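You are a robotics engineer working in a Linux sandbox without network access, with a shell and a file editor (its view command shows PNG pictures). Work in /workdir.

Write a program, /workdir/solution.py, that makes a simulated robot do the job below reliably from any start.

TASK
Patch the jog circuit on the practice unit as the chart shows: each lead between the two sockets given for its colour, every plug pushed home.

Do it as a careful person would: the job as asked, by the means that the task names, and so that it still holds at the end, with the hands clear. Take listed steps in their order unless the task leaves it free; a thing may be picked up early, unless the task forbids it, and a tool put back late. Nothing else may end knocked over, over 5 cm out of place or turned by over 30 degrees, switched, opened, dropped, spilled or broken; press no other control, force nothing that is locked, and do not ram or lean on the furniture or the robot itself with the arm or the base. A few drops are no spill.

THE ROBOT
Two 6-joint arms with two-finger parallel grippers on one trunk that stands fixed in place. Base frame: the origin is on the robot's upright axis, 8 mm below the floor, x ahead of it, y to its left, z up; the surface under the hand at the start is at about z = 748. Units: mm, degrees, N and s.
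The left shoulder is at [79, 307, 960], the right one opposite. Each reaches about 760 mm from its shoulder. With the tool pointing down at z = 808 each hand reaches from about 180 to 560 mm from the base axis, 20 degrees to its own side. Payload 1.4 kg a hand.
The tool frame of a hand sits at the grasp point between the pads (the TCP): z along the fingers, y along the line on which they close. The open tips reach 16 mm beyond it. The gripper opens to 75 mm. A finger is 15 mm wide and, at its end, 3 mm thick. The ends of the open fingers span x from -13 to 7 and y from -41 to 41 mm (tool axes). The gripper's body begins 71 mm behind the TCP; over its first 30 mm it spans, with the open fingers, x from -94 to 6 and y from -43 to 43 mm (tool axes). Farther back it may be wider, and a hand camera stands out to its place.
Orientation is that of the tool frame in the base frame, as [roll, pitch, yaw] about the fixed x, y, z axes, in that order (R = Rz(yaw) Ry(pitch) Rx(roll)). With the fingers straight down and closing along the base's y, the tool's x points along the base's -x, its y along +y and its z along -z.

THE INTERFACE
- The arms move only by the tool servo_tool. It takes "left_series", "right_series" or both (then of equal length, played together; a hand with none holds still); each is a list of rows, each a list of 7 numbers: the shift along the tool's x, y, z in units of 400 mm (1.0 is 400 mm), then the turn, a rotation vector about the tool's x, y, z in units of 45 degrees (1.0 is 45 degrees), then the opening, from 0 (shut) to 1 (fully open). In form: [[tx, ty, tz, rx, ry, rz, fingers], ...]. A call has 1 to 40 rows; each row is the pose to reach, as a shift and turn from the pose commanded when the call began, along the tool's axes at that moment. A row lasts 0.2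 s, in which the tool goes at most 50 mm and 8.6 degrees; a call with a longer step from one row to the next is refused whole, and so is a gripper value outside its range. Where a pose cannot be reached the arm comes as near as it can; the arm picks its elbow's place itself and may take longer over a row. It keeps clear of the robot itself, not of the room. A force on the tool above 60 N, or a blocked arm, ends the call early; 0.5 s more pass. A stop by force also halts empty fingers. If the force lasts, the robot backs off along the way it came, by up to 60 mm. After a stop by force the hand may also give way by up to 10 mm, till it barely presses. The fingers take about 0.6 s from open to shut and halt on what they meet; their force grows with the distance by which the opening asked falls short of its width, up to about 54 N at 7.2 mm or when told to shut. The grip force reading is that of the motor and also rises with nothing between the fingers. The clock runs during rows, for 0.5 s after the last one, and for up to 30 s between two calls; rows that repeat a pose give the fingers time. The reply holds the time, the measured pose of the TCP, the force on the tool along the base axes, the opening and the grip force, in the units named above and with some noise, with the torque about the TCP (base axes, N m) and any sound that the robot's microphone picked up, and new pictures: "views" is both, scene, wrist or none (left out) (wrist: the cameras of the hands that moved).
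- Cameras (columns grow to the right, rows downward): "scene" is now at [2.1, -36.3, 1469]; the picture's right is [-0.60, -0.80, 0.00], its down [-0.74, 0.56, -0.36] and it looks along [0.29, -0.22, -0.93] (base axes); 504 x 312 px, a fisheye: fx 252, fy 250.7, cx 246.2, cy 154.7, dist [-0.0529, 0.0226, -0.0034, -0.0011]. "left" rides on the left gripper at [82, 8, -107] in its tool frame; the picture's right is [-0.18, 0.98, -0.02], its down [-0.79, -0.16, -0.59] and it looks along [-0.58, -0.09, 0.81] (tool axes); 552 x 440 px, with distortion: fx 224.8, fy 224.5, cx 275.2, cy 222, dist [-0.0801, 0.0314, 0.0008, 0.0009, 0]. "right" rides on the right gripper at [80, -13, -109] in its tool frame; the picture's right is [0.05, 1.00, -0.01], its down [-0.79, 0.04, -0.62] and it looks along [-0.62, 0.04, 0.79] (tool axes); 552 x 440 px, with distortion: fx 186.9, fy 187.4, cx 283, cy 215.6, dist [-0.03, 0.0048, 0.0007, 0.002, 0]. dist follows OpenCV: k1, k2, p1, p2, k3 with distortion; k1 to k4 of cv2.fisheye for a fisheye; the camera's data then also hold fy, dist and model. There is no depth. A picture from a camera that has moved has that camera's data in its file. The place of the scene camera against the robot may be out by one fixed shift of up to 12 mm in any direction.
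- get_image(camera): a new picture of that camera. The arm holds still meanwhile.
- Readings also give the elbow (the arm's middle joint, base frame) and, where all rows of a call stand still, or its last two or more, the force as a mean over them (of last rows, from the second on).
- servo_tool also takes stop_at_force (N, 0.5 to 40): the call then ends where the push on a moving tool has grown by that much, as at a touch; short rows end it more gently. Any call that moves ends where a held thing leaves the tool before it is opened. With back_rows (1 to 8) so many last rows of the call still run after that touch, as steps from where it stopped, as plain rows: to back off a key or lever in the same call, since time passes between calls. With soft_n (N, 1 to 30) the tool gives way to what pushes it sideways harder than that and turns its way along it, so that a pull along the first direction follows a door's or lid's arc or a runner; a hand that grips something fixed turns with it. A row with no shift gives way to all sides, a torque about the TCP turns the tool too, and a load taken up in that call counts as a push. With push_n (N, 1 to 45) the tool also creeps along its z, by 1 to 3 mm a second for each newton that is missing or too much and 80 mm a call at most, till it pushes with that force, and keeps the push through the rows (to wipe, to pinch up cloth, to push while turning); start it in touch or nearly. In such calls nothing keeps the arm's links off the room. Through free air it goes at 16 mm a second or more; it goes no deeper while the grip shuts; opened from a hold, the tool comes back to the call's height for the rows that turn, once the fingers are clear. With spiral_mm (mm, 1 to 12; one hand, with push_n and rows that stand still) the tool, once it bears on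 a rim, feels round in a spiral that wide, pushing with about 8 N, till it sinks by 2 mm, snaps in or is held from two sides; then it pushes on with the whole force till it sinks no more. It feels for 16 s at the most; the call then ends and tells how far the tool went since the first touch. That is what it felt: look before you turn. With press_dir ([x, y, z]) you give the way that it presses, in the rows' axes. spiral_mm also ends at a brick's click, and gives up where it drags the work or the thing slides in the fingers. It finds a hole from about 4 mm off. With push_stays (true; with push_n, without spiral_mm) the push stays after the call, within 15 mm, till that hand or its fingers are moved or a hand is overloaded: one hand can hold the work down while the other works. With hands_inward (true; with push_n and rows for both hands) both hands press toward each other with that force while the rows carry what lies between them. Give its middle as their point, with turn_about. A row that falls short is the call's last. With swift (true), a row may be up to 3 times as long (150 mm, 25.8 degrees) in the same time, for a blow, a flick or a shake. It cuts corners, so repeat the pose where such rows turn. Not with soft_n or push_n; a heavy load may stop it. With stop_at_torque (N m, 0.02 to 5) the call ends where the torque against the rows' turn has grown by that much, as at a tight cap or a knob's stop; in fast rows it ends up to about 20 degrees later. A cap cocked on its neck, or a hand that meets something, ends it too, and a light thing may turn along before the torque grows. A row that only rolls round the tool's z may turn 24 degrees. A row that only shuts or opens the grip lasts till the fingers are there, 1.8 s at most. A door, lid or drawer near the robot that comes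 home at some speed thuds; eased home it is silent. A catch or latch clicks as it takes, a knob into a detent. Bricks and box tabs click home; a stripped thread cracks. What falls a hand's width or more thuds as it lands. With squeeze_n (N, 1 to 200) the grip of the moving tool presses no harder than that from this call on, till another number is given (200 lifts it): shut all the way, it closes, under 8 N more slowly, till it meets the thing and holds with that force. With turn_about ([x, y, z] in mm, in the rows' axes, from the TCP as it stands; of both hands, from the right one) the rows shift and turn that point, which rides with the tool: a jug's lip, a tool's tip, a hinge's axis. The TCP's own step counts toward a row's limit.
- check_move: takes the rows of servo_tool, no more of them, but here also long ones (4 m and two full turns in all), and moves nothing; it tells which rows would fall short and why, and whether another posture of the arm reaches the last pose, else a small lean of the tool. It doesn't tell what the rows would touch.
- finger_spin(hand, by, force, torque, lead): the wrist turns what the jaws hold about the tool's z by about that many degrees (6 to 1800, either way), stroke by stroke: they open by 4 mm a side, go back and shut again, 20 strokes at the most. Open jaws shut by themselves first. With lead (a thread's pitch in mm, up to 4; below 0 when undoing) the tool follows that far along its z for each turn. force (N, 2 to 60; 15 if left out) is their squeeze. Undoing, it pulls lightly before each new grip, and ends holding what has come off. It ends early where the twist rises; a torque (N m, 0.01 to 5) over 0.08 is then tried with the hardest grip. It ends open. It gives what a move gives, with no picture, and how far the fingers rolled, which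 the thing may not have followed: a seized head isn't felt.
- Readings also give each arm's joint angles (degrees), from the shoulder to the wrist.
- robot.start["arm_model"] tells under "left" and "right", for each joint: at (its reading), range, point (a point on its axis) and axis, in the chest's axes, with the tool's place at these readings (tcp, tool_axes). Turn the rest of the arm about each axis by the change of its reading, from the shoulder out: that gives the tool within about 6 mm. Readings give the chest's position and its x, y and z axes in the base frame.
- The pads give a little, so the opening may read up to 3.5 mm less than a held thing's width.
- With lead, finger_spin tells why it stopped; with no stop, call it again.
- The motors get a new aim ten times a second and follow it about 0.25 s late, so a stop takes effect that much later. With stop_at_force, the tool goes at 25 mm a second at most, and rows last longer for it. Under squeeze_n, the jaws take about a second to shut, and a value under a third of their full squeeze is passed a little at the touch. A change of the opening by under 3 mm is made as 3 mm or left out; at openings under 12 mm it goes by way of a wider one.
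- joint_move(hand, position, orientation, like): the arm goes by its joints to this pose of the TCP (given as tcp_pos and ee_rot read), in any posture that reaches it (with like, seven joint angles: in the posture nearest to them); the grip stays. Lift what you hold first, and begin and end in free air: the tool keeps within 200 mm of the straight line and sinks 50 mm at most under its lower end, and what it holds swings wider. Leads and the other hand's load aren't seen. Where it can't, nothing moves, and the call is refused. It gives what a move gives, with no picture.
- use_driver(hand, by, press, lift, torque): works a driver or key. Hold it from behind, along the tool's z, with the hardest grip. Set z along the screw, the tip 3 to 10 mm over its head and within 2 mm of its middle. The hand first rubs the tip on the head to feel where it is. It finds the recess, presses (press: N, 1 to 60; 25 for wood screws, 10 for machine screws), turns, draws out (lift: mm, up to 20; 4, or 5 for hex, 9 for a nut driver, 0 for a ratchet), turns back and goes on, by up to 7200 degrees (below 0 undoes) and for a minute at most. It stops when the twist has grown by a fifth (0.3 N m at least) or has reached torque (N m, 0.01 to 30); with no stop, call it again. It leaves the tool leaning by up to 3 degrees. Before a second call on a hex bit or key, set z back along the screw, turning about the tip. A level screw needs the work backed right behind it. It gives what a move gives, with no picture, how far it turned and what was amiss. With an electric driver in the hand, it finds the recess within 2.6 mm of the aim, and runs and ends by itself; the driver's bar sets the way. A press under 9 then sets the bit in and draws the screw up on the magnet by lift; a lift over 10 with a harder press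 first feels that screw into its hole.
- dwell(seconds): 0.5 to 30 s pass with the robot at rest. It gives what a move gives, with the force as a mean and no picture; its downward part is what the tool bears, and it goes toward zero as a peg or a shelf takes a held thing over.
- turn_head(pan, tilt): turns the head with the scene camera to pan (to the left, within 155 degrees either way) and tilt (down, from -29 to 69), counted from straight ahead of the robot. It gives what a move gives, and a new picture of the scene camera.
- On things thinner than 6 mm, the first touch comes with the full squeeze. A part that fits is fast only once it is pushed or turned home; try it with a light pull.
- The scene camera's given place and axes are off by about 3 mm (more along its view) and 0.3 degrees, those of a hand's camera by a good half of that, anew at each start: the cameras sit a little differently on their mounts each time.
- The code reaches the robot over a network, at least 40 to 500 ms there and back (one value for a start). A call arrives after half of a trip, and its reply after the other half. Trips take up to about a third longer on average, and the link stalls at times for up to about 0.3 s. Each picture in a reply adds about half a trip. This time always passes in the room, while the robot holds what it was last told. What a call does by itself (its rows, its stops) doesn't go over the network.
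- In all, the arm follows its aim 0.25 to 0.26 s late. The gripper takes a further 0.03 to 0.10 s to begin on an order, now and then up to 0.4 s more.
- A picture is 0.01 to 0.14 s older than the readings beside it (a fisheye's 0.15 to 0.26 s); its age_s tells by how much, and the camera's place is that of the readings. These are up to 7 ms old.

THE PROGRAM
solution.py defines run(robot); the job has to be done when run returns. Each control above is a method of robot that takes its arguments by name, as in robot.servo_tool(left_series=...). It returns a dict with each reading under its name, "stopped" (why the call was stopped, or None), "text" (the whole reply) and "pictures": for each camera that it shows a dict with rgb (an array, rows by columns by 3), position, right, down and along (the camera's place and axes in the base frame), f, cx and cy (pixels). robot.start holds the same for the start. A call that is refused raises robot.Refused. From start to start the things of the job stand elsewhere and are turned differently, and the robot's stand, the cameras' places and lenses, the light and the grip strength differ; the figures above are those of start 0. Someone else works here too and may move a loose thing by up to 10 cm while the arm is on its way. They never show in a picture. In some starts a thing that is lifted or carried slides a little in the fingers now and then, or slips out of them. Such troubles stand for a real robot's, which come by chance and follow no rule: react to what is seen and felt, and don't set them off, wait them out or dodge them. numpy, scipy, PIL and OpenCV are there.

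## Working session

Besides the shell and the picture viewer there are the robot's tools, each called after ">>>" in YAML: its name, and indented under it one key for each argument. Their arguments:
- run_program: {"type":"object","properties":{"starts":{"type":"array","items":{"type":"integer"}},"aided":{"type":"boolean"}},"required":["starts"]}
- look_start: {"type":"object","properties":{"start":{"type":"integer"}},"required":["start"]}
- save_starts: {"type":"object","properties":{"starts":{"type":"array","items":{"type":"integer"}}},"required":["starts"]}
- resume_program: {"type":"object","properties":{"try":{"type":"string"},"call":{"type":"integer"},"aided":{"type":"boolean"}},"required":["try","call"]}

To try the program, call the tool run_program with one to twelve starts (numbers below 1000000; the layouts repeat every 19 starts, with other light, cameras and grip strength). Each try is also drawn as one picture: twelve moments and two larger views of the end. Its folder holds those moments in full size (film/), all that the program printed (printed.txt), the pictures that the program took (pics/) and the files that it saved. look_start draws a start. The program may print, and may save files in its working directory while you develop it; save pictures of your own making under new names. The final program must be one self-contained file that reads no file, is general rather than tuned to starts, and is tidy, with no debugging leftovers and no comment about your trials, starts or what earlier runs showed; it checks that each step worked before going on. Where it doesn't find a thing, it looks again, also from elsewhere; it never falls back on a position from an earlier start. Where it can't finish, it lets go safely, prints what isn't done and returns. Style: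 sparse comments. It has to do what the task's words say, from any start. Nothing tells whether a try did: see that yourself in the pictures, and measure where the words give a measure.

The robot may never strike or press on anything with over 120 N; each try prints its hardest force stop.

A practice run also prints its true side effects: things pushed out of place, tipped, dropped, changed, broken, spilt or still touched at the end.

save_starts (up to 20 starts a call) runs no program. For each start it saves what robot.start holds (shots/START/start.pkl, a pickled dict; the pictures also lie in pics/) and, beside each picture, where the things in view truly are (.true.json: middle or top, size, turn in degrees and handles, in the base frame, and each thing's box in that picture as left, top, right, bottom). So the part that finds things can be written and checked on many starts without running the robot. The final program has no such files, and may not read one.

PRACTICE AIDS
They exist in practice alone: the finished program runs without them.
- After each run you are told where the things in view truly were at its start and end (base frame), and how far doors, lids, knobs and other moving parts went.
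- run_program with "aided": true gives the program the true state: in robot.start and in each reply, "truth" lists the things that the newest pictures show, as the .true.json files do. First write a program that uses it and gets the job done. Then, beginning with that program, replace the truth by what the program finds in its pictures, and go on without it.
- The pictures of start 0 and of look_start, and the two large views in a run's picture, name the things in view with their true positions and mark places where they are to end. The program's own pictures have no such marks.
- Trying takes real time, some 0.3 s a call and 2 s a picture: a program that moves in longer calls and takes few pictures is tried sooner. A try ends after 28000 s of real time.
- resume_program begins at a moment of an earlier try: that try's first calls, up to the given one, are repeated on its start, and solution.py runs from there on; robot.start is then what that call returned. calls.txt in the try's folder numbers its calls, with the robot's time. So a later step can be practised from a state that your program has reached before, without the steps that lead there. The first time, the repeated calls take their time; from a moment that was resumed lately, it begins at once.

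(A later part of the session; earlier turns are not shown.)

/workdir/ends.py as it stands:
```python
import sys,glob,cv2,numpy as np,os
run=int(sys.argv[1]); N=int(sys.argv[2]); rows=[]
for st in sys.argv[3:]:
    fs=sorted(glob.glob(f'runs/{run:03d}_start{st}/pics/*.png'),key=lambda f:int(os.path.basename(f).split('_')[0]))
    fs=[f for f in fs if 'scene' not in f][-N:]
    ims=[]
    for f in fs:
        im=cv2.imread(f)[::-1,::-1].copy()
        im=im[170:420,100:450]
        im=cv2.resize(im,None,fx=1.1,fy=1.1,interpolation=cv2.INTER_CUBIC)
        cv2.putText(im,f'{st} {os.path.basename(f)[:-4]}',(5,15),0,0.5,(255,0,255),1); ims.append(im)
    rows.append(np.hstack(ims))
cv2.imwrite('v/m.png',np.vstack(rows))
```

View /workdir/v/m.png

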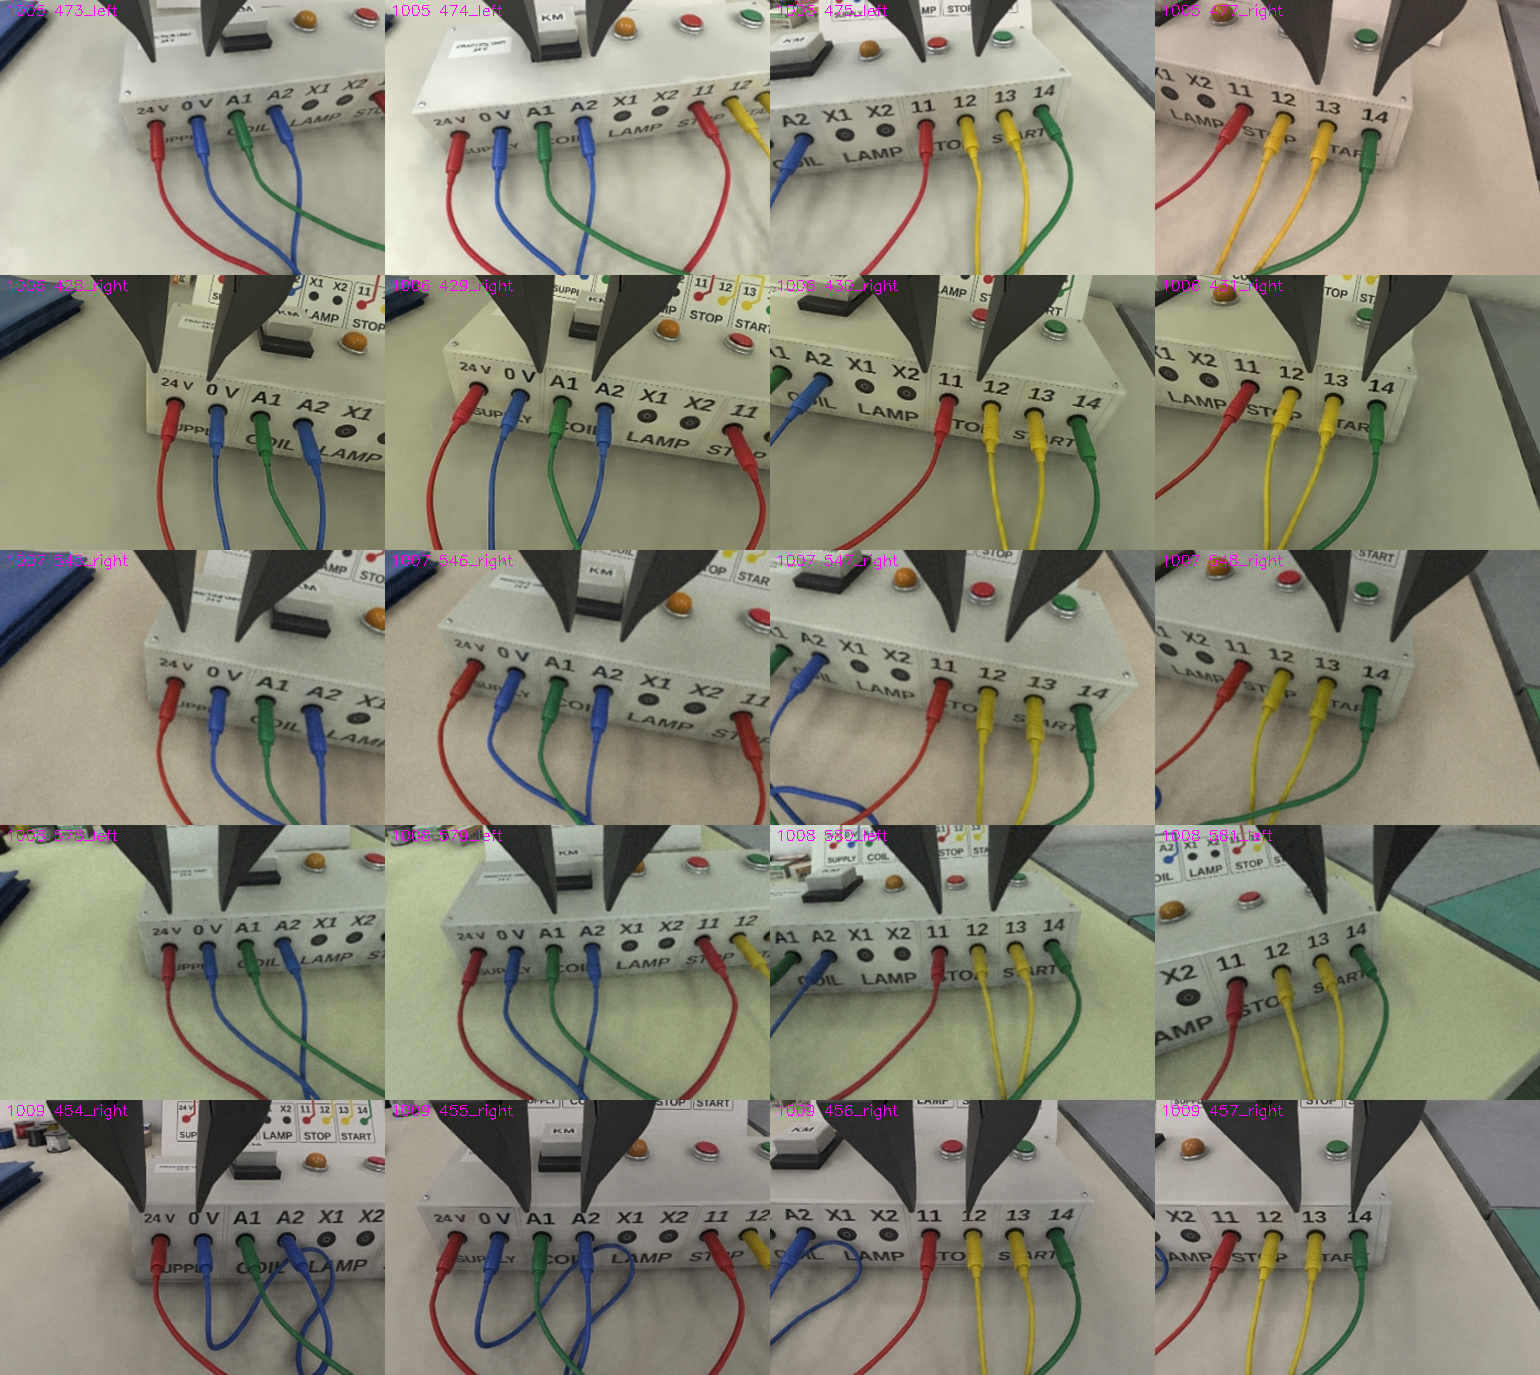

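>>> run_program:
  starts: [1010,1011,1012,1013,1014,1015,1016,1017,1018]

```text
start 1010: the program ran to its end; ended at 1289 s after 477 calls; force stops 0; side effects: none; picture: runs/045_start1010/film.png
truly, at the start (base frame, mm): red practice lead middle [589.0, 452.0, 735.0]; red practice plug middle [470.0, 396.0, 739.0], turned 106.0 degrees; red practice plug middle [456.0, 444.0, 739.0], turned 106.0 degrees; yellow practice lead middle [397.0, 232.0, 735.0]; yellow practice plug middle [361.0, 360.0, 739.0], turned 5.0 degrees; yellow practice plug middle [411.0, 364.0, 739.0], turned 5.0 degrees; green practice lead middle [650.0, -199.0, 735.0]; green practice plug middle [530.0, -142.0, 739.0], turned -104.0 degrees; green practice plug middle [517.0, -191.0, 739.0], turned -104.0 degrees; blue practice lead middle [384.0, 41.0, 735.0]; blue practice plug middle [345.0, -86.0, 739.0], turned -6.0 degrees; blue practice plug middle [395.0, -91.0, 739.0], turned -6.0 degrees; red coil middle [206.0, -489.0, 758.0], turned -177.0 degrees; practice unit middle [515.0, 123.0, 794.0], turned -90.0 degrees; practice stop button middle [530.0, 44.0, 836.0], slid to -0.0 (shut 0.0, open 3.0); practice start button middle [530.0, -34.0, 836.0], slid to -0.0 (shut 0.0, open 3.0)
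truly, at the end (base frame, mm): red practice lead middle [344.0, 182.0, 765.0]; red practice plug middle [442.0, 64.0, 786.0], turned -90.0 degrees; yellow practice lead middle [413.0, 54.0, 763.0]; yellow practice plug middle [442.0, 25.0, 786.0], turned -90.0 degrees; yellow practice plug middle [441.0, -15.0, 786.0], turned -90.0 degrees; green practice lead middle [351.0, 86.0, 768.0]; green practice plug middle [443.0, 221.0, 786.0], turned 90.0 degrees; green practice plug middle [442.0, -54.0, 786.0], turned 89.0 degrees; blue practice lead middle [398.0, 187.0, 751.0]; blue practice plug middle [442.0, 182.0, 786.0], turned 90.0 degrees; blue practice plug middle [442.0, 260.0, 786.0], turned 90.0 degrees; red coil middle [206.0, -489.0, 758.0], turned -177.0 degrees; folded blue work t-shirt middle [554.0, 650.0, 761.0], turned -91.0 degrees; folded blue work t-shirt middle [561.0, 641.0, 741.0], turned -94.0 degrees
truly, parts that move: practice stop button slides from 0 (shut) to 3 (open) mm: -0 at the start, -0 to -0 on the way, -0 at the end; practice start button slides from 0 (shut) to 3 (open) mm: -0 at the start, -0 to -0 on the way, -0 at the end
All eight plugs are home.

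start 1011: the program ran to its end; ended at 1521 s after 502 calls; force stops 0; side effects: none; picture: runs/045_start1011/film.png
truly, at the start (base frame, mm): red practice plug middle [633.0, 261.0, 746.0], turned 125.0 degrees; yellow practice lead middle [420.0, 60.0, 743.0]; yellow practice plug middle [393.0, 186.0, 746.0], turned 1.0 degrees; yellow practice plug middle [443.0, 187.0, 746.0], turned 1.0 degrees; green practice lead middle [706.0, -278.0, 743.0]; green practice plug middle [577.0, -268.0, 746.0], turned -105.0 degrees; blue practice lead middle [467.0, -143.0, 743.0]; blue practice plug middle [436.0, -268.0, 746.0], turned -3.0 degrees; blue practice plug middle [486.0, -270.0, 746.0], turned -3.0 degrees; red coil middle [286.0, -701.0, 766.0], turned -166.0 degrees; practice unit middle [570.0, 19.0, 796.0], turned -95.0 degrees; practice stop button middle [577.0, -52.0, 834.0], slid to -0.0 (shut 0.0, open 3.0)
truly, at the end (base frame, mm): red practice lead middle [417.0, 93.0, 771.0]; red practice plug middle [501.0, -24.0, 789.0], turned -97.0 degrees; red practice plug middle [526.0, 185.0, 789.0], turned -96.0 degrees; yellow practice lead middle [442.0, -71.0, 769.0]; yellow practice plug middle [498.0, -59.0, 789.0], turned -96.0 degrees; yellow practice plug middle [494.0, -94.0, 789.0], turned -97.0 degrees; green practice lead middle [409.0, 3.0, 774.0]; green practice plug middle [518.0, 115.0, 788.0], turned 83.0 degrees; green practice plug middle [490.0, -129.0, 789.0], turned 83.0 degrees; blue practice lead middle [403.0, 127.0, 759.0]; blue practice plug middle [513.0, 80.0, 789.0], turned 83.0 degrees; blue practice plug middle [522.0, 150.0, 789.0], turned -96.0 degrees; red coil middle [286.0, -701.0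, 766.0], turned -166.0 degrees; folded blue work t-shirt middle [583.0, 527.0, 769.0], turned -88.0 degrees; folded blue work t-shirt middle [591.0, 519.0, 750.0], turned -90.0 degrees
truly, parts that move: practice stop button slides from 0 (shut) to 3 (open) mm: -0 at the start, -0 to -0 on the way, -0 at the end; practice start button slides from 0 (shut) to 3 (open) mm: -0 at the start, -0 to -0 on the way, -0 at the end
All eight plugs are home.

start 1012: the program ran to its end; ended at 950 s after 392 calls; force stops 0; side effects: none; picture: runs/045_start1012/film.png
truly, at the start (base frame, mm): red practice lead middle [608.0, 571.0, 751.0]; red practice plug middle [496.0, 499.0, 755.0], turned 112.0 degrees; red practice plug middle [477.0, 546.0, 755.0], turned 112.0 degrees; yellow practice lead middle [421.0, 362.0, 751.0]; yellow practice plug middle [377.0, 488.0, 755.0], turned 9.0 degrees; yellow practice plug middle [426.0, 495.0, 755.0], turned 9.0 degrees; green practice lead middle [653.0, -52.0, 751.0]; green practice plug middle [521.0, -35.0, 755.0], turned -86.0 degrees; green practice plug middle [524.0, -85.0, 755.0], turned -86.0 degrees; blue practice lead middle [351.0, 218.0, 749.0]; blue practice plug middle [399.0, 94.0, 755.0], turned 32.0 degrees; blue practice plug middle [441.0, 120.0, 755.0], turned 32.0 degrees; practice start button middle [608.0, 77.0, 855.0], slid to -0.0 (shut 0.0, open 3.0); practice unit middle [565.0, 234.0, 812.0], turned -80.0 degrees
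truly, at the end (base frame, mm): red practice lead middle [385.0, 265.0, 785.0]; red practice plug middle [502.0, 162.0, 803.0], turned -81.0 degrees; yellow practice lead middle [394.0, 120.0, 779.0]; yellow practice plug middle [509.0, 122.0, 803.0], turned -80.0 degrees; yellow practice plug middle [515.0, 82.0, 803.0], turned 99.0 degrees; green practice lead middle [403.0, 165.0, 795.0]; green practice plug middle [474.0, 322.0, 803.0], turned 99.0 degrees; green practice plug middle [521.0, 42.0, 803.0], turned 99.0 degrees; blue practice lead middle [362.0, 309.0, 766.0]; blue practice plug middle [481.0, 282.0, 803.0], turned 99.0 degrees; red coil middle [234.0, -411.0, 776.0], turned 150.0 degrees
truly, parts that move: practice start button slides from 0 (shut) to 3 (open) mm: -0 at the start, -0 to -0 on the way, -0 at the end; practice stop button slides from 0 (shut) to 3 (open) mm: -0 at the start, -0 to -0 on the way, -0 at the end
All eight plugs are home.

start 1013: the program ran to its end; ended at 993 s after 408 calls; force stops 0; side effects: none; picture: runs/045_start1013/film.png
truly, at the start (base frame, mm): red practice lead middle [494.0, 423.0, 745.0]; red practice plug middle [362.0, 394.0, 749.0], turned 88.0 degrees; red practice plug middle [364.0, 444.0, 749.0], turned 88.0 degrees; yellow practice lead middle [341.0, 174.0, 745.0]; yellow practice plug middle [357.0, 307.0, 749.0], turned -18.0 degrees; yellow practice plug middle [405.0, 292.0, 749.0], turned -18.0 degrees; green practice lead middle [613.0, -113.0, 745.0]; green practice plug middle [483.0, -82.0, 749.0], turned -92.0 degrees; green practice plug middle [481.0, -132.0, 749.0], turned -92.0 degrees; blue practice lead middle [379.0, 30.0, 745.0];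 blue practice plug middle [342.0, -99.0, 749.0], turned -5.0 degrees; blue practice plug middle [392.0, -104.0, 749.0], turned -5.0 degrees; red coil middle [199.0, -469.0, 771.0], turned 135.0 degrees; practice unit middle [510.0, 174.0, 807.0], turned -87.0 degrees; practice stop button middle [531.0, 93.0, 851.0], slid to -0.0 (shut 0.0, open 3.0); practice start button middle [535.0, 11.0, 851.0], slid to -0.0 (shut 0.0, open 3.0)
truly, at the end (base frame, mm): red practice lead middle [334.0, 226.0, 780.0]; red practice plug middle [439.0, 108.0, 799.0], turned -87.0 degrees; red practice plug middle [426.0, 354.0, 799.0], turned -86.0 degrees; yellow practice lead middle [331.0, 78.0, 765.0]; yellow practice plug middle [440.0, 67.0, 798.0], turned -87.0 degrees; yellow practice plug middle [443.0, 27.0, 799.0], turned -87.0 degrees; green practice lead middle [345.0, 124.0, 784.0]; green practice plug middle [429.0, 272.0, 798.0], turned 92.0 degrees; green practice plug middle [445.0, -14.0, 799.0], turned 93.0 degrees; blue practice lead middle [319.0, 272.0, 758.0]; blue practice plug middle [432.0, 231.0, 799.0], turned 93.0 degrees; blue practice plug middle [428.0, 313.0, 798.0], turned -86.0 degrees; red coil middle [199.0, -469.0, 771.0], turned 135.0 degrees; folded blue work t-shirt middle [506.0, 709.0, 771.0], turned -87.0 degrees; folded blue work t-shirt middle [514.0, 701.0, 752.0], turned -90.0 degrees
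truly, parts that move: practice stop button slides from 0 (shut) to 3 (open) mm: -0 at the start, -0 to -0 on the way, -0 at the end; practice start button slides from 0 (shut) to 3 (open) mm: -0 at the start, -0 to -0 on the way, -0 at the end
All eight plugs are home.

start 1014: the program ran to its end; ended at 1043 s after 467 calls; force stops 0; side effects: none; picture: runs/045_start1014/film.png
truly, at the start (base frame, mm): red practice lead middle [603.0, 358.0, 736.0]; red practice plug middle [495.0, 293.0, 740.0], turned 118.0 degrees; red practice plug middle [471.0, 338.0, 740.0], turned 118.0 degrees; yellow practice lead middle [411.0, 39.0, 737.0]; yellow practice plug middle [374.0, 164.0, 740.0], turned 6.0 degrees; yellow practice plug middle [424.0, 169.0, 740.0], turned 6.0 degrees; green practice lead middle [600.0, -184.0, 736.0]; green practice plug middle [468.0, -203.0, 740.0], turned -57.0 degrees; green practice plug middle [495.0, -245.0, 740.0], turned -57.0 degrees; blue practice lead middle [321.0, -48.0, 734.0]; blue practice plug middle [367.0, -171.0, 740.0], turned 31.0 degrees; blue practice plug middle [410.0, -145.0, 740.0], turned 31.0 degrees; practice start button middle [527.0, -128.0, 833.0], slid to -0.0 (shut 0.0, open 3.0); practice stop button middle [537.0, -54.0, 833.0], slid to -0.0 (shut 0.0, open 3.0); practice unit middle [533.0, 22.0, 793.0], turned -98.0 degrees
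truly, at the end (base frame, mm): red practice lead middle [380.0, 99.0, 764.0]; red practice plug middle [456.0, -23.0, 785.0], turned -99.0 degrees; yellow practice lead middle [407.0, -76.0, 773.0]; yellow practice plug middle [452.0, -61.0, 785.0], turned -98.0 degrees; yellow practice plug middle [446.0, -97.0, 785.0], turned -98.0 degrees; green practice lead middle [369.0, 9.0, 767.0]; green practice plug middle [477.0, 124.0, 785.0], turned 82.0 degrees; green practice plug middle [442.0, -134.0, 785.0], turned 82.0 degrees; blue practice lead middle [361.0, 137.0, 759.0]; blue practice plug middle [473.0, 87.0, 785.0], turned 82.0 degrees; blue practice plug middle [483.0, 161.0, 785.0], turned -97.0 degrees; red coil middle [193.0, -607.0, 759.0], turned 136.0 degrees; folded blue work t-shirt middle [546.0, 551.0, 763.0], turned -90.0 degrees; folded blue work t-shirt middle [553.0, 542.0, 743.0], turned -92.0 degrees
truly, parts that move: practice start button slides from 0 (shut) to 3 (open) mm: -0 at the start, -0 to -0 on the way, -0 at the end; practice stop button slides from 0 (shut) to 3 (open) mm: -0 at the start, -0 to -0 on the way, -0 at the end
All eight plugs are home.

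start 1015: the program ran to its end; ended at 860 s after 385 calls; force stops 0; side effects: none; picture: runs/045_start1015/film.png
truly, at the start (base frame, mm): red practice lead middle [704.0, 293.0, 746.0]; yellow practice lead middle [417.0, 180.0, 746.0]; yellow practice plug middle [433.0, 311.0, 750.0], turned -18.0 degrees; yellow practice plug middle [481.0, 296.0, 750.0], turned -18.0 degrees; green practice lead middle [678.0, -298.0, 746.0]; green practice plug middle [555.0, -248.0, 750.0], turned -123.0 degrees; blue practice lead middle [469.0, -113.0, 746.0]; blue practice plug middle [411.0, -231.0, 750.0], turned -16.0 degrees; blue practice plug middle [459.0, -245.0, 750.0], turned -16.0 degrees; red coil middle [274.0, -639.0, 768.0], turned 156.0 degrees; folded blue work t-shirt middle [612.0, 581.0, 772.0], turned -90.0 degrees; folded blue work t-shirt middle [620.0, 572.0, 752.0], turned -93.0 degrees
truly, at the end (base frame, mm): red practice lead middle [409.0, 107.0, 778.0]; red practice plug middle [510.0, -12.0, 797.0], turned -91.0 degrees; red practice plug middle [513.0, 222.0, 797.0], turned -90.0 degrees; yellow practice lead middle [473.0, -36.0, 770.0]; yellow practice plug middle [510.0, -51.0, 797.0], turned -91.0 degrees; yellow practice plug middle [508.0, -90.0, 797.0], turned -91.0 degrees; green practice lead middle [420.0, 10.0, 779.0]; green practice plug middle [513.0, 144.0, 796.0], turned 89.0 degrees; green practice plug middle [508.0, -129.0, 797.0], turned 89.0 degrees; blue practice lead middle [404.0, 153.0, 756.0]; blue practice plug middle [511.0, 105.0, 797.0], turned 89.0 degrees; blue practice plug middle [513.0, 183.0, 797.0], turned -91.0 degrees; red coil middle [274.0, -639.0, 768.0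], turned 156.0 degrees; folded blue work t-shirt middle [612.0, 581.0, 772.0], turned -90.0 degrees
truly, parts that move: practice stop button slides from 0 (shut) to 3 (open) mm: -0 at the start, -0 to -0 on the way, -0 at the end; practice start button slides from 0 (shut) to 3 (open) mm: -0 at the start, -0 to -0 on the way, -0 at the end
All eight plugs are home.

start 1016: the program ran to its end; ended at 977 s after 501 calls; force stops 0; side effects: none; picture: runs/045_start1016/film.png
truly, at the start (base frame, mm): red practice lead middle [573.0, 357.0, 742.0]; red practice plug middle [448.0, 311.0, 746.0], turned 99.0 degrees; red practice plug middle [439.0, 361.0, 746.0], turned 99.0 degrees; yellow practice lead middle [367.0, 104.0, 742.0]; yellow practice plug middle [401.0, 233.0, 746.0], turned -22.0 degrees; yellow practice plug middle [446.0, 212.0, 746.0], turned -24.0 degrees; green practice lead middle [636.0, -214.0, 742.0]; green practice plug middle [504.0, -195.0, 746.0], turned -87.0 degrees; green practice plug middle [506.0, -244.0, 746.0], turned -87.0 degrees; blue practice lead middle [397.0, -12.0, 742.0]; blue practice plug middle [348.0, -136.0, 746.0], turned -8.0 degrees; blue practice plug middle [398.0, -145.0, 746.0], turned -7.0 degrees; red coil middle [126.0, -607.0, 766.0], turned 144.0 degrees; practice unit middle [559.0, 51.0, 804.0], turned -97.0 degrees; practice stop button middle [565.0, -32.0, 847.0], slid to -0.0 (shut 0.0, open 3.0); practice start button middle [554.0, -113.0, 847.0], slid to -0.0 (shut 0.0, open 3.0)
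truly, at the end (base frame, mm): red practice lead middle [399.0, 133.0, 777.0]; red practice plug middle [476.0, 0.0, 795.0], turned -98.0 degrees; yellow practice lead middle [374.0, 0.0, 768.0]; yellow practice plug middle [472.0, -41.0, 795.0], turned -98.0 degrees; yellow practice plug middle [467.0, -81.0, 795.0], turned -98.0 degrees; green practice lead middle [387.0, 31.0, 779.0]; green practice plug middle [462.0, -121.0, 795.0], turned 82.0 degrees; blue practice lead middle [391.0, 153.0, 765.0]; blue practice plug middle [493.0, 121.0, 795.0], turned 82.0 degrees; red coil middle [126.0, -607.0, 766.0], turned 144.0 degrees; folded blue work t-shirt middle [604.0, 587.0, 768.0], turned -94.0 degrees
truly, parts that move: practice stop button slides from 0 (shut) to 3 (open) mm: -0 at the start, -0 to -0 on the way, -0 at the end; practice start button slides from 0 (shut) to 3 (open) mm: -0 at the start, -0 to -0 on the way, -0 at the end
All eight plugs are home.

start 1017: the program ran to its end; ended at 908 s after 407 calls; force stops 0; side effects: none; picture: runs/045_start1017/film.png
truly, at the start (base frame, mm): red practice lead middle [656.0, 299.0, 734.0]; red practice plug middle [535.0, 252.0, 737.0], turned 124.0 degrees; yellow practice lead middle [446.0, 98.0, 734.0]; yellow practice plug middle [428.0, 227.0, 737.0], turned -3.0 degrees; yellow practice plug middle [478.0, 224.0, 737.0], turned -3.0 degrees; green practice lead middle [711.0, -267.0, 734.0]; blue practice lead middle [438.0, -176.0, 734.0]; blue practice plug middle [423.0, -304.0, 737.0], turned 5.0 degrees; blue practice plug middle [473.0, -300.0, 737.0], turned 5.0 degrees; red coil middle [212.0, -638.0, 759.0], turned 151.0 degrees; folded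 blue work t-shirt middle [601.0, 512.0, 760.0], turned -90.0 degrees; folded blue work t-shirt middle [609.0, 503.0, 741.0], turned -93.0 degrees
truly, at the end (base frame, mm): red practice lead middle [392.0, 18.0, 756.0]; red practice plug middle [492.0, -84.0, 780.0], turned -88.0 degrees; red practice plug middle [483.0, 128.0, 780.0], turned -87.0 degrees; yellow practice lead middle [437.0, -103.0, 753.0]; yellow practice plug middle [493.0, -120.0, 780.0], turned -87.0 degrees; yellow practice plug middle [493.0, -155.0, 780.0], turned -88.0 degrees; green practice lead middle [395.0, -68.0, 764.0]; green practice plug middle [485.0, 57.0, 780.0], turned 92.0 degrees; green practice plug middle [496.0, -190.0, 780.0], turned 92.0 degrees; blue practice lead middle [434.0, 19.0, 761.0]; blue practice plug middle [487.0, 22.0, 780.0], turned 92.0 degrees; blue practice plug middle [484.0, 93.0, 780.0], turned 92.0 degrees; red coil middle [212.0, -638.0, 759.0], turned 151.0 degrees; folded blue work t-shirt middle [601.0, 512.0, 760.0], turned -90.0 degrees; folded blue work t-shirt middle [609.0, 503.0, 741.0], turned -93.0 degrees
truly, parts that move: practice stop button slides from 0 (shut) to 3 (open) mm: -0 at the start, -0 to -0 on the way, -0 at the end; practice start button slides from 0 (shut) to 3 (open) mm: -0 at the start, -0 to -0 on the way, -0 at the end
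All eight plugs are home.

start 1018: the program ran to its end; ended at 820 s after 384 calls; force stops 0; side effects: none; picture: runs/045_start1018/film.png
truly, at the start (base frame, mm): red practice lead middle [599.0, 376.0, 737.0]; red practice plug middle [476.0, 330.0, 741.0], turned 100.0 degrees; red practice plug middle [468.0, 380.0, 741.0], turned 100.0 degrees; yellow practice lead middle [388.0, 191.0, 738.0]; yellow practice plug middle [361.0, 321.0, 741.0], turned 0.0 degrees; yellow practice plug middle [412.0, 319.0, 741.0], turned 1.0 degrees; green practice lead middle [604.0, -254.0, 737.0]; green practice plug middle [484.0, -202.0, 741.0], turned -102.0 degrees; green practice plug middle [473.0, -251.0, 741.0], turned -102.0 degrees; blue practice lead middle [382.0, 63.0, 738.0]; blue practice plug middle [363.0, -69.0, 741.0], turned 5.0 degrees; blue practice plug middle [414.0, -62.0, 741.0], turned 1.0 degrees; practice start button middle [527.0, -85.0, 833.0], slid to -0.0 (shut 0.0, open 3.0); practice stop button middle [534.0, -11.0, 833.0], slid to -0.0 (shut 0.0, open 3.0); practice unit middle [527.0, 65.0, 793.0], turned -96.0 degrees
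truly, at the end (base frame, mm): red practice lead middle [376.0, 136.0, 764.0]; red practice plug middle [453.0, 16.0, 786.0], turned -96.0 degrees; yellow practice lead middle [372.0, 27.0, 765.0]; yellow practice plug middle [449.0, -21.0, 786.0], turned -96.0 degrees; yellow practice plug middle [447.0, -57.0, 786.0], turned -97.0 degrees; green practice lead middle [362.0, 45.0, 769.0]; green practice plug middle [468.0, 164.0, 785.0], turned 84.0 degrees; green practice plug middle [442.0, -94.0, 786.0], turned 84.0 degrees; blue practice lead middle [380.0, 115.0, 766.0]; blue practice plug middle [466.0, 127.0, 785.0], turned 84.0 degrees; red coil middle [227.0, -560.0, 761.0], turned -176.0 degrees; folded blue work t-shirt middle [538.0, 591.0, 764.0], turned -88.0 degrees; folded blue work t-shirt middle [546.0, 583.0, 744.0], turned -91.0 degrees
truly, parts that move: practice start button slides from 0 (shut) to 3 (open) mm: -0 at the start, -0 to -0 on the way, -0 at the end; practice stop button slides from 0 (shut) to 3 (open) mm: -0 at the start, -0 to -0 on the way, -0 at the end
All eight plugs are home.
```

```bash
cd /workdir && python3 - <<'E'
import glob,cv2,numpy as np
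ims=[]
for d in sorted(glob.glob('runs/04[45]_start*')):
    f=sorted(glob.glob(d+'/film/*.png'))[-1]
    im=cv2.imread(f); h,w=im.shape[:2]
    c=im[int(.12*h):int(.72*h),int(.3*w):int(.7*w)]
    c=cv2.resize(c,(380,350),interpolation=cv2.INTER_CUBIC)
    cv2.putText(c,d[-4:],(5,20),0,0.6,(255,0,255),2); ims.append(c)
while len(ims)%5: ims.append(0*ims[0])
cv2.imwrite('v/m.png',np.vstack([np.hstack(ims[k:k+5]) for k in range(0,len(ims),5)]))
E
```

```text
(no output)
```

```bash
cd /workdir && cp v/m.png v/charts.png && python3 ends.py 45 4 1010 1011 1012 1013 1014 && cp v/m.png v/endsA.png && python3 ends.py 45 4 1015 1016 1017 1018 && cp v/m.png v/endsB.png
```

```text
(no output)
```

View /workdir/v/charts.png

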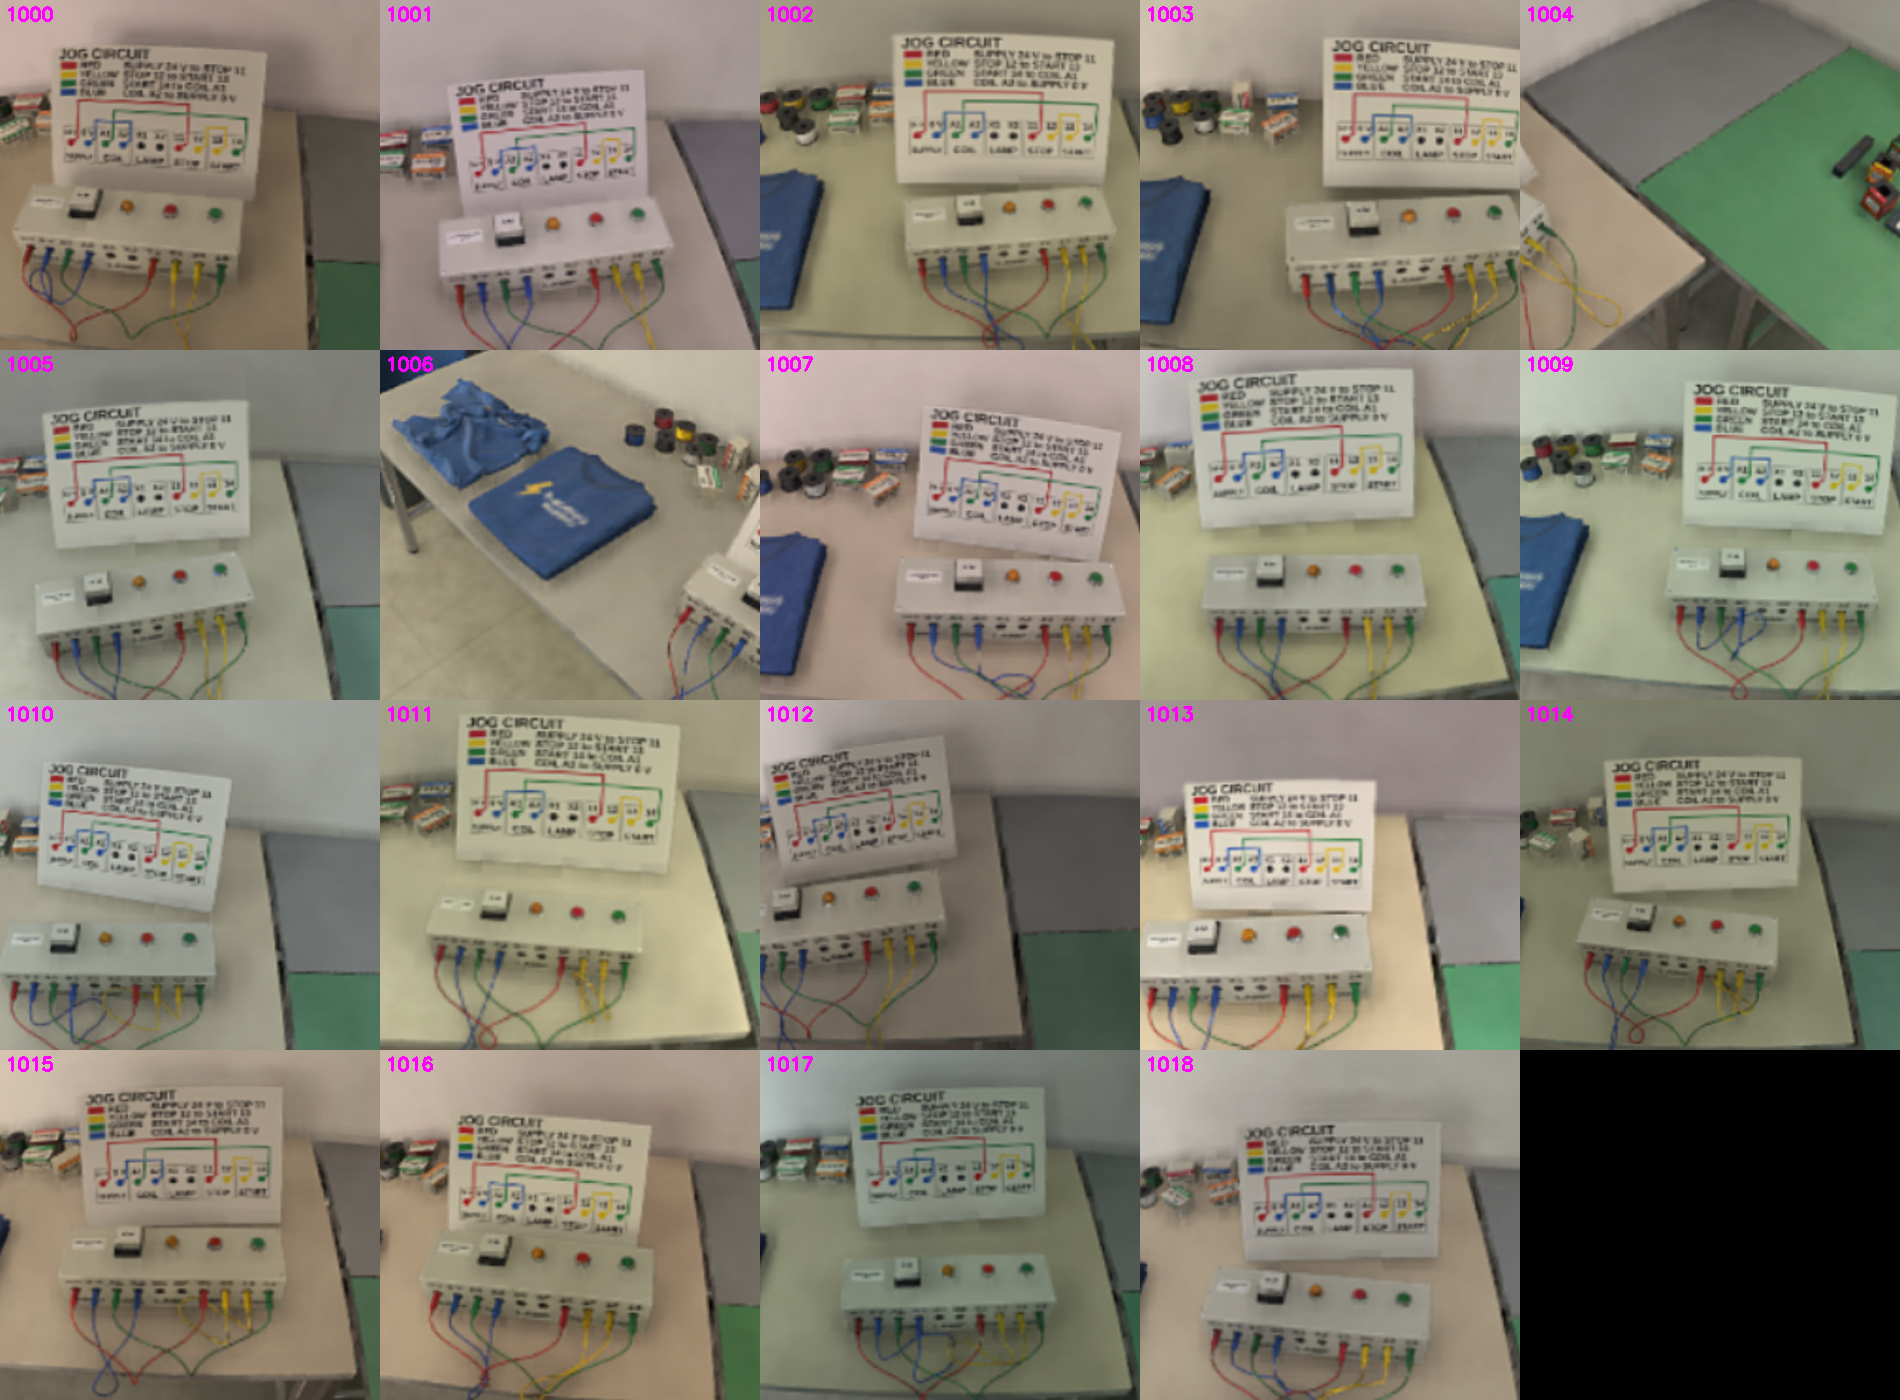

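View /workdir/v/endsA.png

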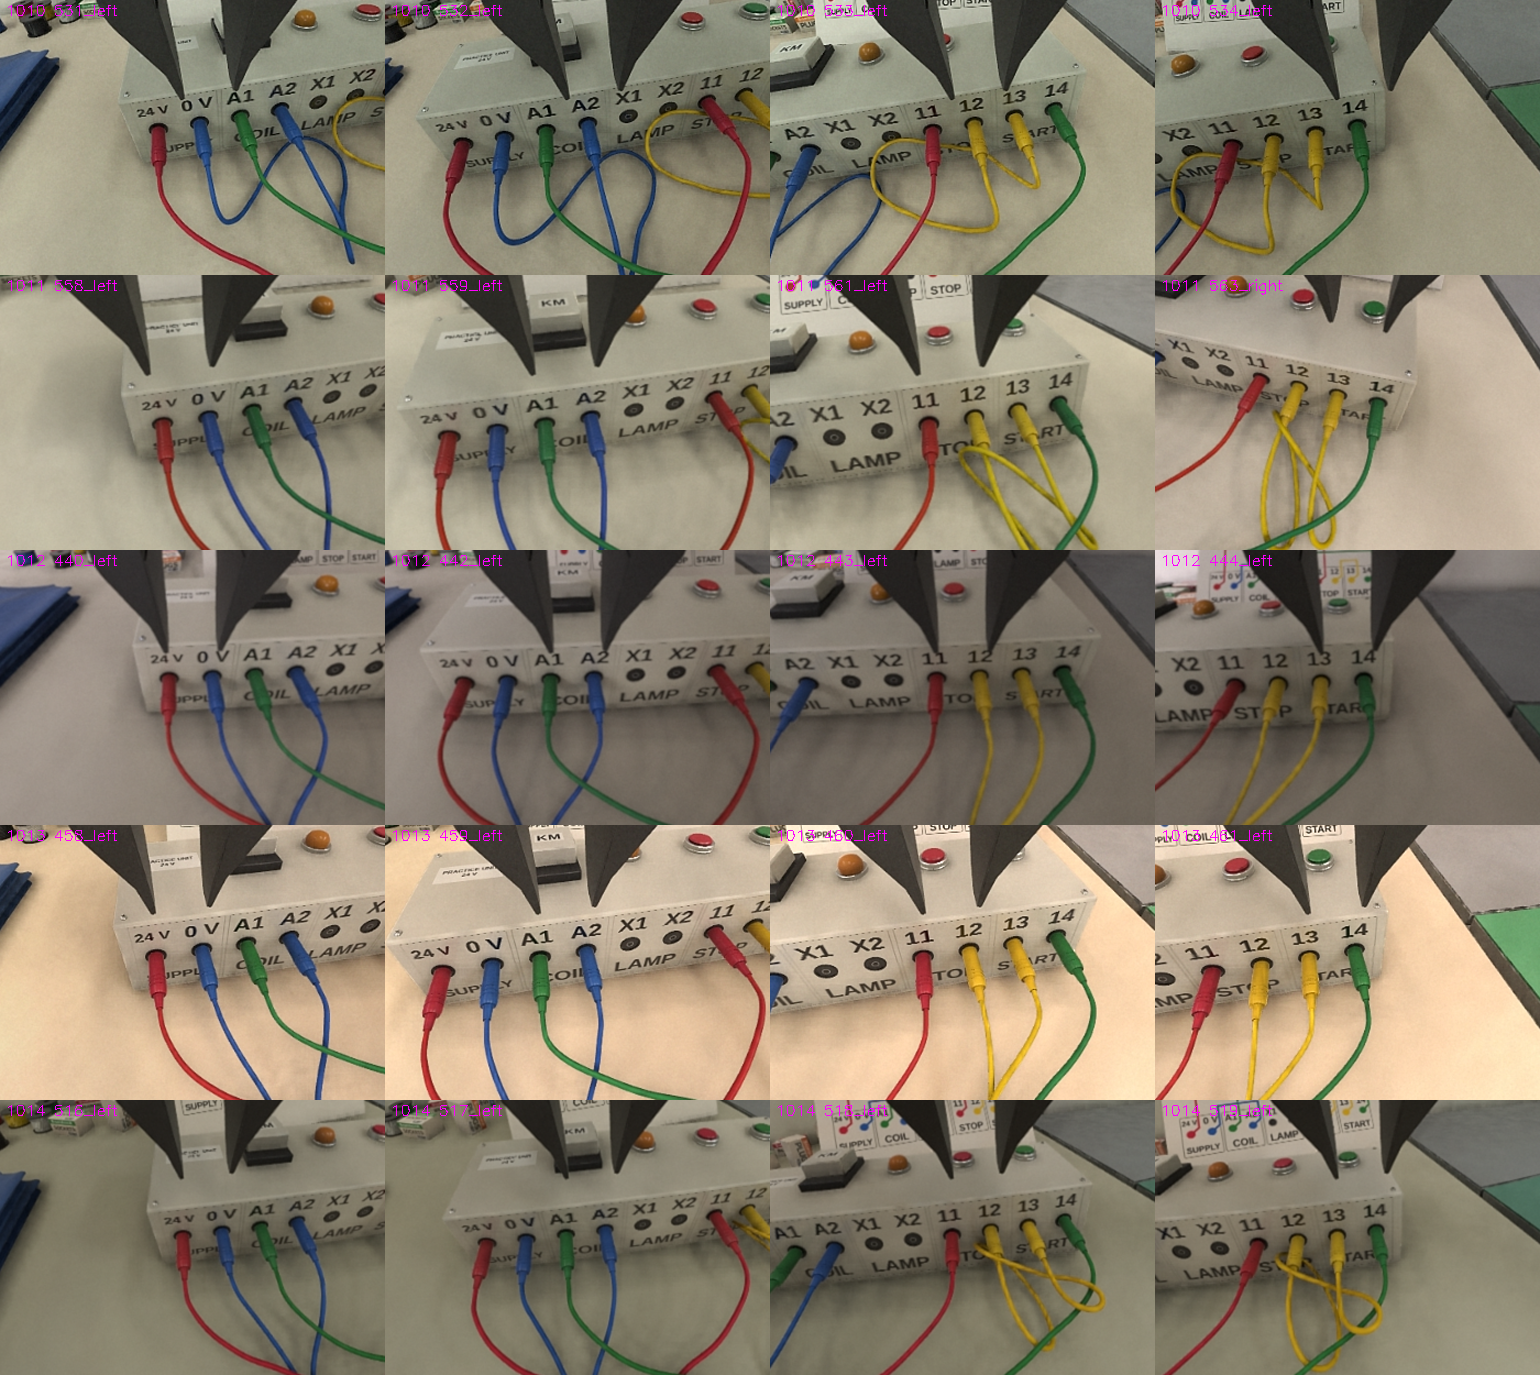

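View /workdir/v/endsB.png

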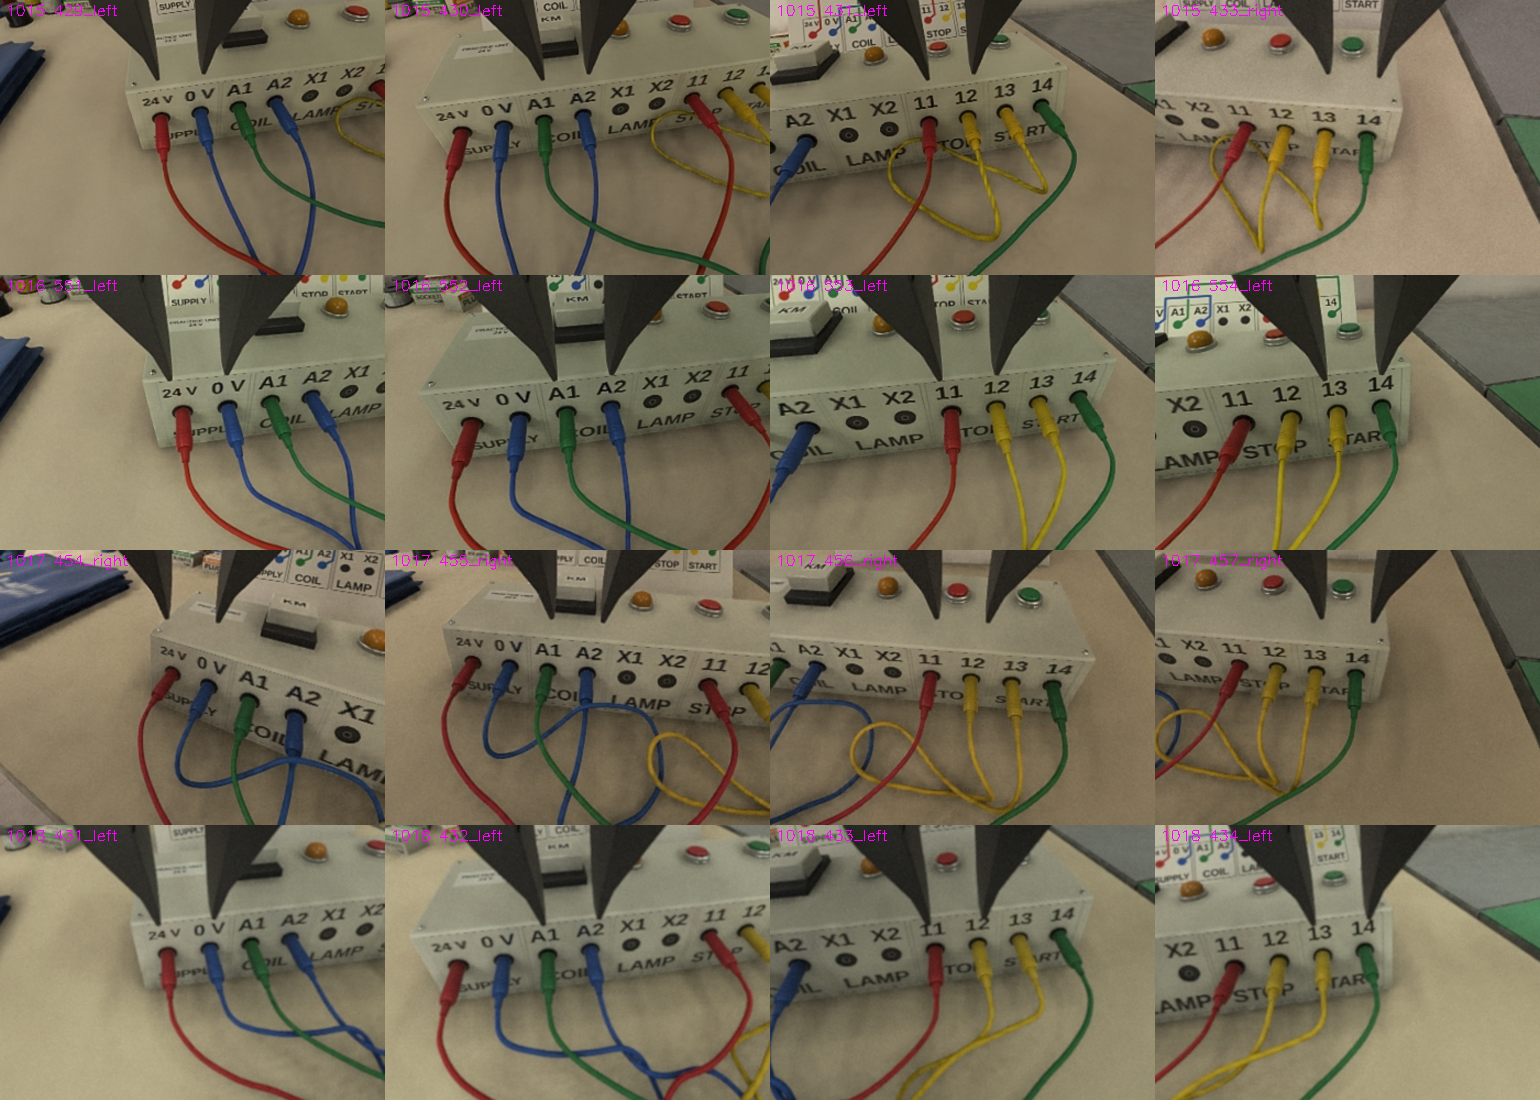

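```bash
cd /workdir && python3 - <<'E'
import numpy as np,glob,cv2
# socket index: true end xy of the plug; then the unit's true middle at the start, where listed
D={1000:({6:(499,85),7:(494,45),8:(491,5),9:(486,-35),3:(513,205)},(579,137)),
1001:({6:(470,-89),7:(476,-129),8:(482,-169),2:(444,70),9:(488,-208),3:(451,30),1:(438,110)},(533,-18)),
1002:({6:(499,-142),0:(478,75),7:(502,-179),8:(504,-215),2:(485,3),9:(509,-251),3:(487,-33),1:(480,39)},(560,-81)),
1003:({6:(468,-217),7:(469,-258),8:(473,-298),2:(456,-54),9:(476,-339),3:(459,-95),1:(454,-14)},(538,-151)),
1004:({0:(247,439),6:(431,321),8:(492,282),7:(461,301),9:(523,262),2:(308,399),3:(339,380),1:(278,419)},(421,406)),
1005:({6:(470,11),0:(425,225),7:(477,-25),8:(485,-60),2:(440,154),9:(492,-96),3:(448,118),1:(432,189)},(524,78)),
1006:({6:(350,-400),0:(493,-223),7:(326,-430),8:(301,-459),9:(278,-489),2:(445,-283),1:(469,-253),3:(421,-312)},(440,-400)),
1007:({6:(445,-200),7:(444,-239),8:(443,-279),9:(442,-318),3:(448,-81),1:(450,-2)},(520,-142)),
1008:({6:(443,-33),7:(444,-69),8:(444,-104),9:(445,-140),3:(443,74)},(509,21)),
1009:({6:(456,-140),0:(465,78),7:(455,-176),8:(453,-212),2:(462,6),9:(453,-249),3:(461,-31),1:(464,42)},(526,-88)),
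1010:({6:(442,64),7:(442,25),8:(441,-15),2:(443,221),9:(442,-54),3:(442,182),1:(442,260)},(515,123)),
1011:({6:(501,-24),0:(526,185),7:(498,-59),8:(494,-94),2:(518,115),9:(490,-129),3:(513,80),1:(522,150)},(570,19)),
1012:({6:(502,162),7:(509,122),8:(515,82),2:(474,322),9:(521,42),3:(481,282)},(565,234)),
1013:({6:(439,108),0:(426,354),7:(440,67),8:(443,27),2:(429,272),9:(445,-14),3:(432,231),1:(428,313)},(510,174)),
1014:({6:(456,-23),7:(452,-61),8:(446,-97),2:(477,124),9:(442,-134),3:(473,87),1:(483,161)},(533,22)),
1015:({6:(510,-12),0:(513,222),7:(510,-51),8:(508,-90),2:(513,144),9:(508,-129),3:(511,105),1:(513,183)},None),
1016:({6:(476,0),7:(472,-41),8:(467,-81),9:(462,-121),3:(493,121)},(559,51)),
1017:({6:(492,-84),0:(483,128),7:(493,-120),8:(493,-155),2:(485,57),9:(496,-190),3:(487,22),1:(484,93)},None),
1018:({6:(453,16),7:(449,-21),8:(447,-57),2:(468,164),9:(442,-94),3:(466,127)},(527,65))}
for st,(P,U) in D.items():
    k=np.array(list(P)); p=np.array(list(P.values()),float); a,b=np.polyfit(k-4.5,p,1); s=np.linalg.norm(a)/40
    n=np.array([-a[1],a[0]])/np.linalg.norm(a)
    print(st,len(k),'off line %.1f'%abs((p-b)@n).max(), '' if U is None else 'to unit middle/scale %.1f, sideways %.1f'%((U-b)@n/s,(U-b)@a/np.linalg.norm(a)))
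ims=[]
for st,x0 in((1004,0),(1006,.55)):
    im=cv2.imread(sorted(glob.glob(f'runs/044_start{st}/film/*.png'))[-1]); h,w=im.shape[:2]
    ims.append(cv2.resize(im[int(.15*h):int(.85*h),int(x0*w):int((x0+.45)*w)],(620,600),interpolation=cv2.INTER_CUBIC))
cv2.imwrite('v/m.png',np.hstack(ims))
E
md5sum solution.py runs/044_start1000/solution.py runs/045_start1018/solution.py; cat runs/04[45]*/calls.txt | awk '{$1="";$2="";$3="";print}' | sort | uniq -c | sort -rn | head; cut -c1-400 runs/044_start1004/pics/300_*.json | head -5
```

```text
1000 5 off line 0.8 to unit middle/scale 73.0, sideways -0.2
1001 7 off line 0.5 to unit middle/scale 73.3, sideways 0.1
1002 8 off line 1.1 to unit middle/scale 73.9, sideways -0.5
1003 7 off line 1.1 to unit middle/scale 73.6, sideways 0.1
1004 8 off line 0.5 to unit middle/scale 72.9, sideways 0.4
1005 8 off line 0.6 to unit middle/scale 73.3, sideways 0.2
1006 8 off line 0.8 to unit middle/scale 73.8, sideways -0.3
1007 6 off line 0.0 to unit middle/scale 74.4, sideways -0.2
1008 5 off line 0.6 to unit middle/scale 73.9, sideways 0.0
1009 8 off line 0.8 to unit middle/scale 74.2, sideways 0.1
1010 7 off line 0.7 to unit middle/scale 74.3, sideways -0.4
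1011 8 off line 0.8 to unit middle/scale 71.7, sideways 1.8
1012 6 off line 0.8 to unit middle/scale 73.6, sideways 0.5
1013 8 off line 0.9 to unit middle/scale 73.1, sideways -0.3
1014 7 off line 0.9 to unit middle/scale 74.2, sideways 0.3
1015 8 off line 0.8 
1016 5 off line 1.1 to unit middle/scale 73.5, sideways -0.1
1017 8 off line 1.1 
1018 6 off line 1.1 to unit middle/scale 73.5, sideways -0.3
ab340e0bcbceb62b88887062ba727f5d  solution.py
ab340e0bcbceb62b88887062ba727f5d  runs/044_start1000/solution.py
ab340e0bcbceb62b88887062ba727f5d  runs/045_start1018/solution.py
   8066    servo_tool
    238    get_image
     19    turn_head
      1    joint_move
{"position": [173.3, 320.0, 870.7], "right": [-0.8244, 0.5422, 0.1624], "down": [0.32, 0.2098, 0.9239], "along": [0.467, 0.8136, -0.3464], "f": 244.3, "cx": 292.6, "cy": 215.0, "fy": 244.0, "dist": [-0.0497, 0.0005, -0.0002, -0.0006, 0], "model": "radial", "age_s": 0.033}
```

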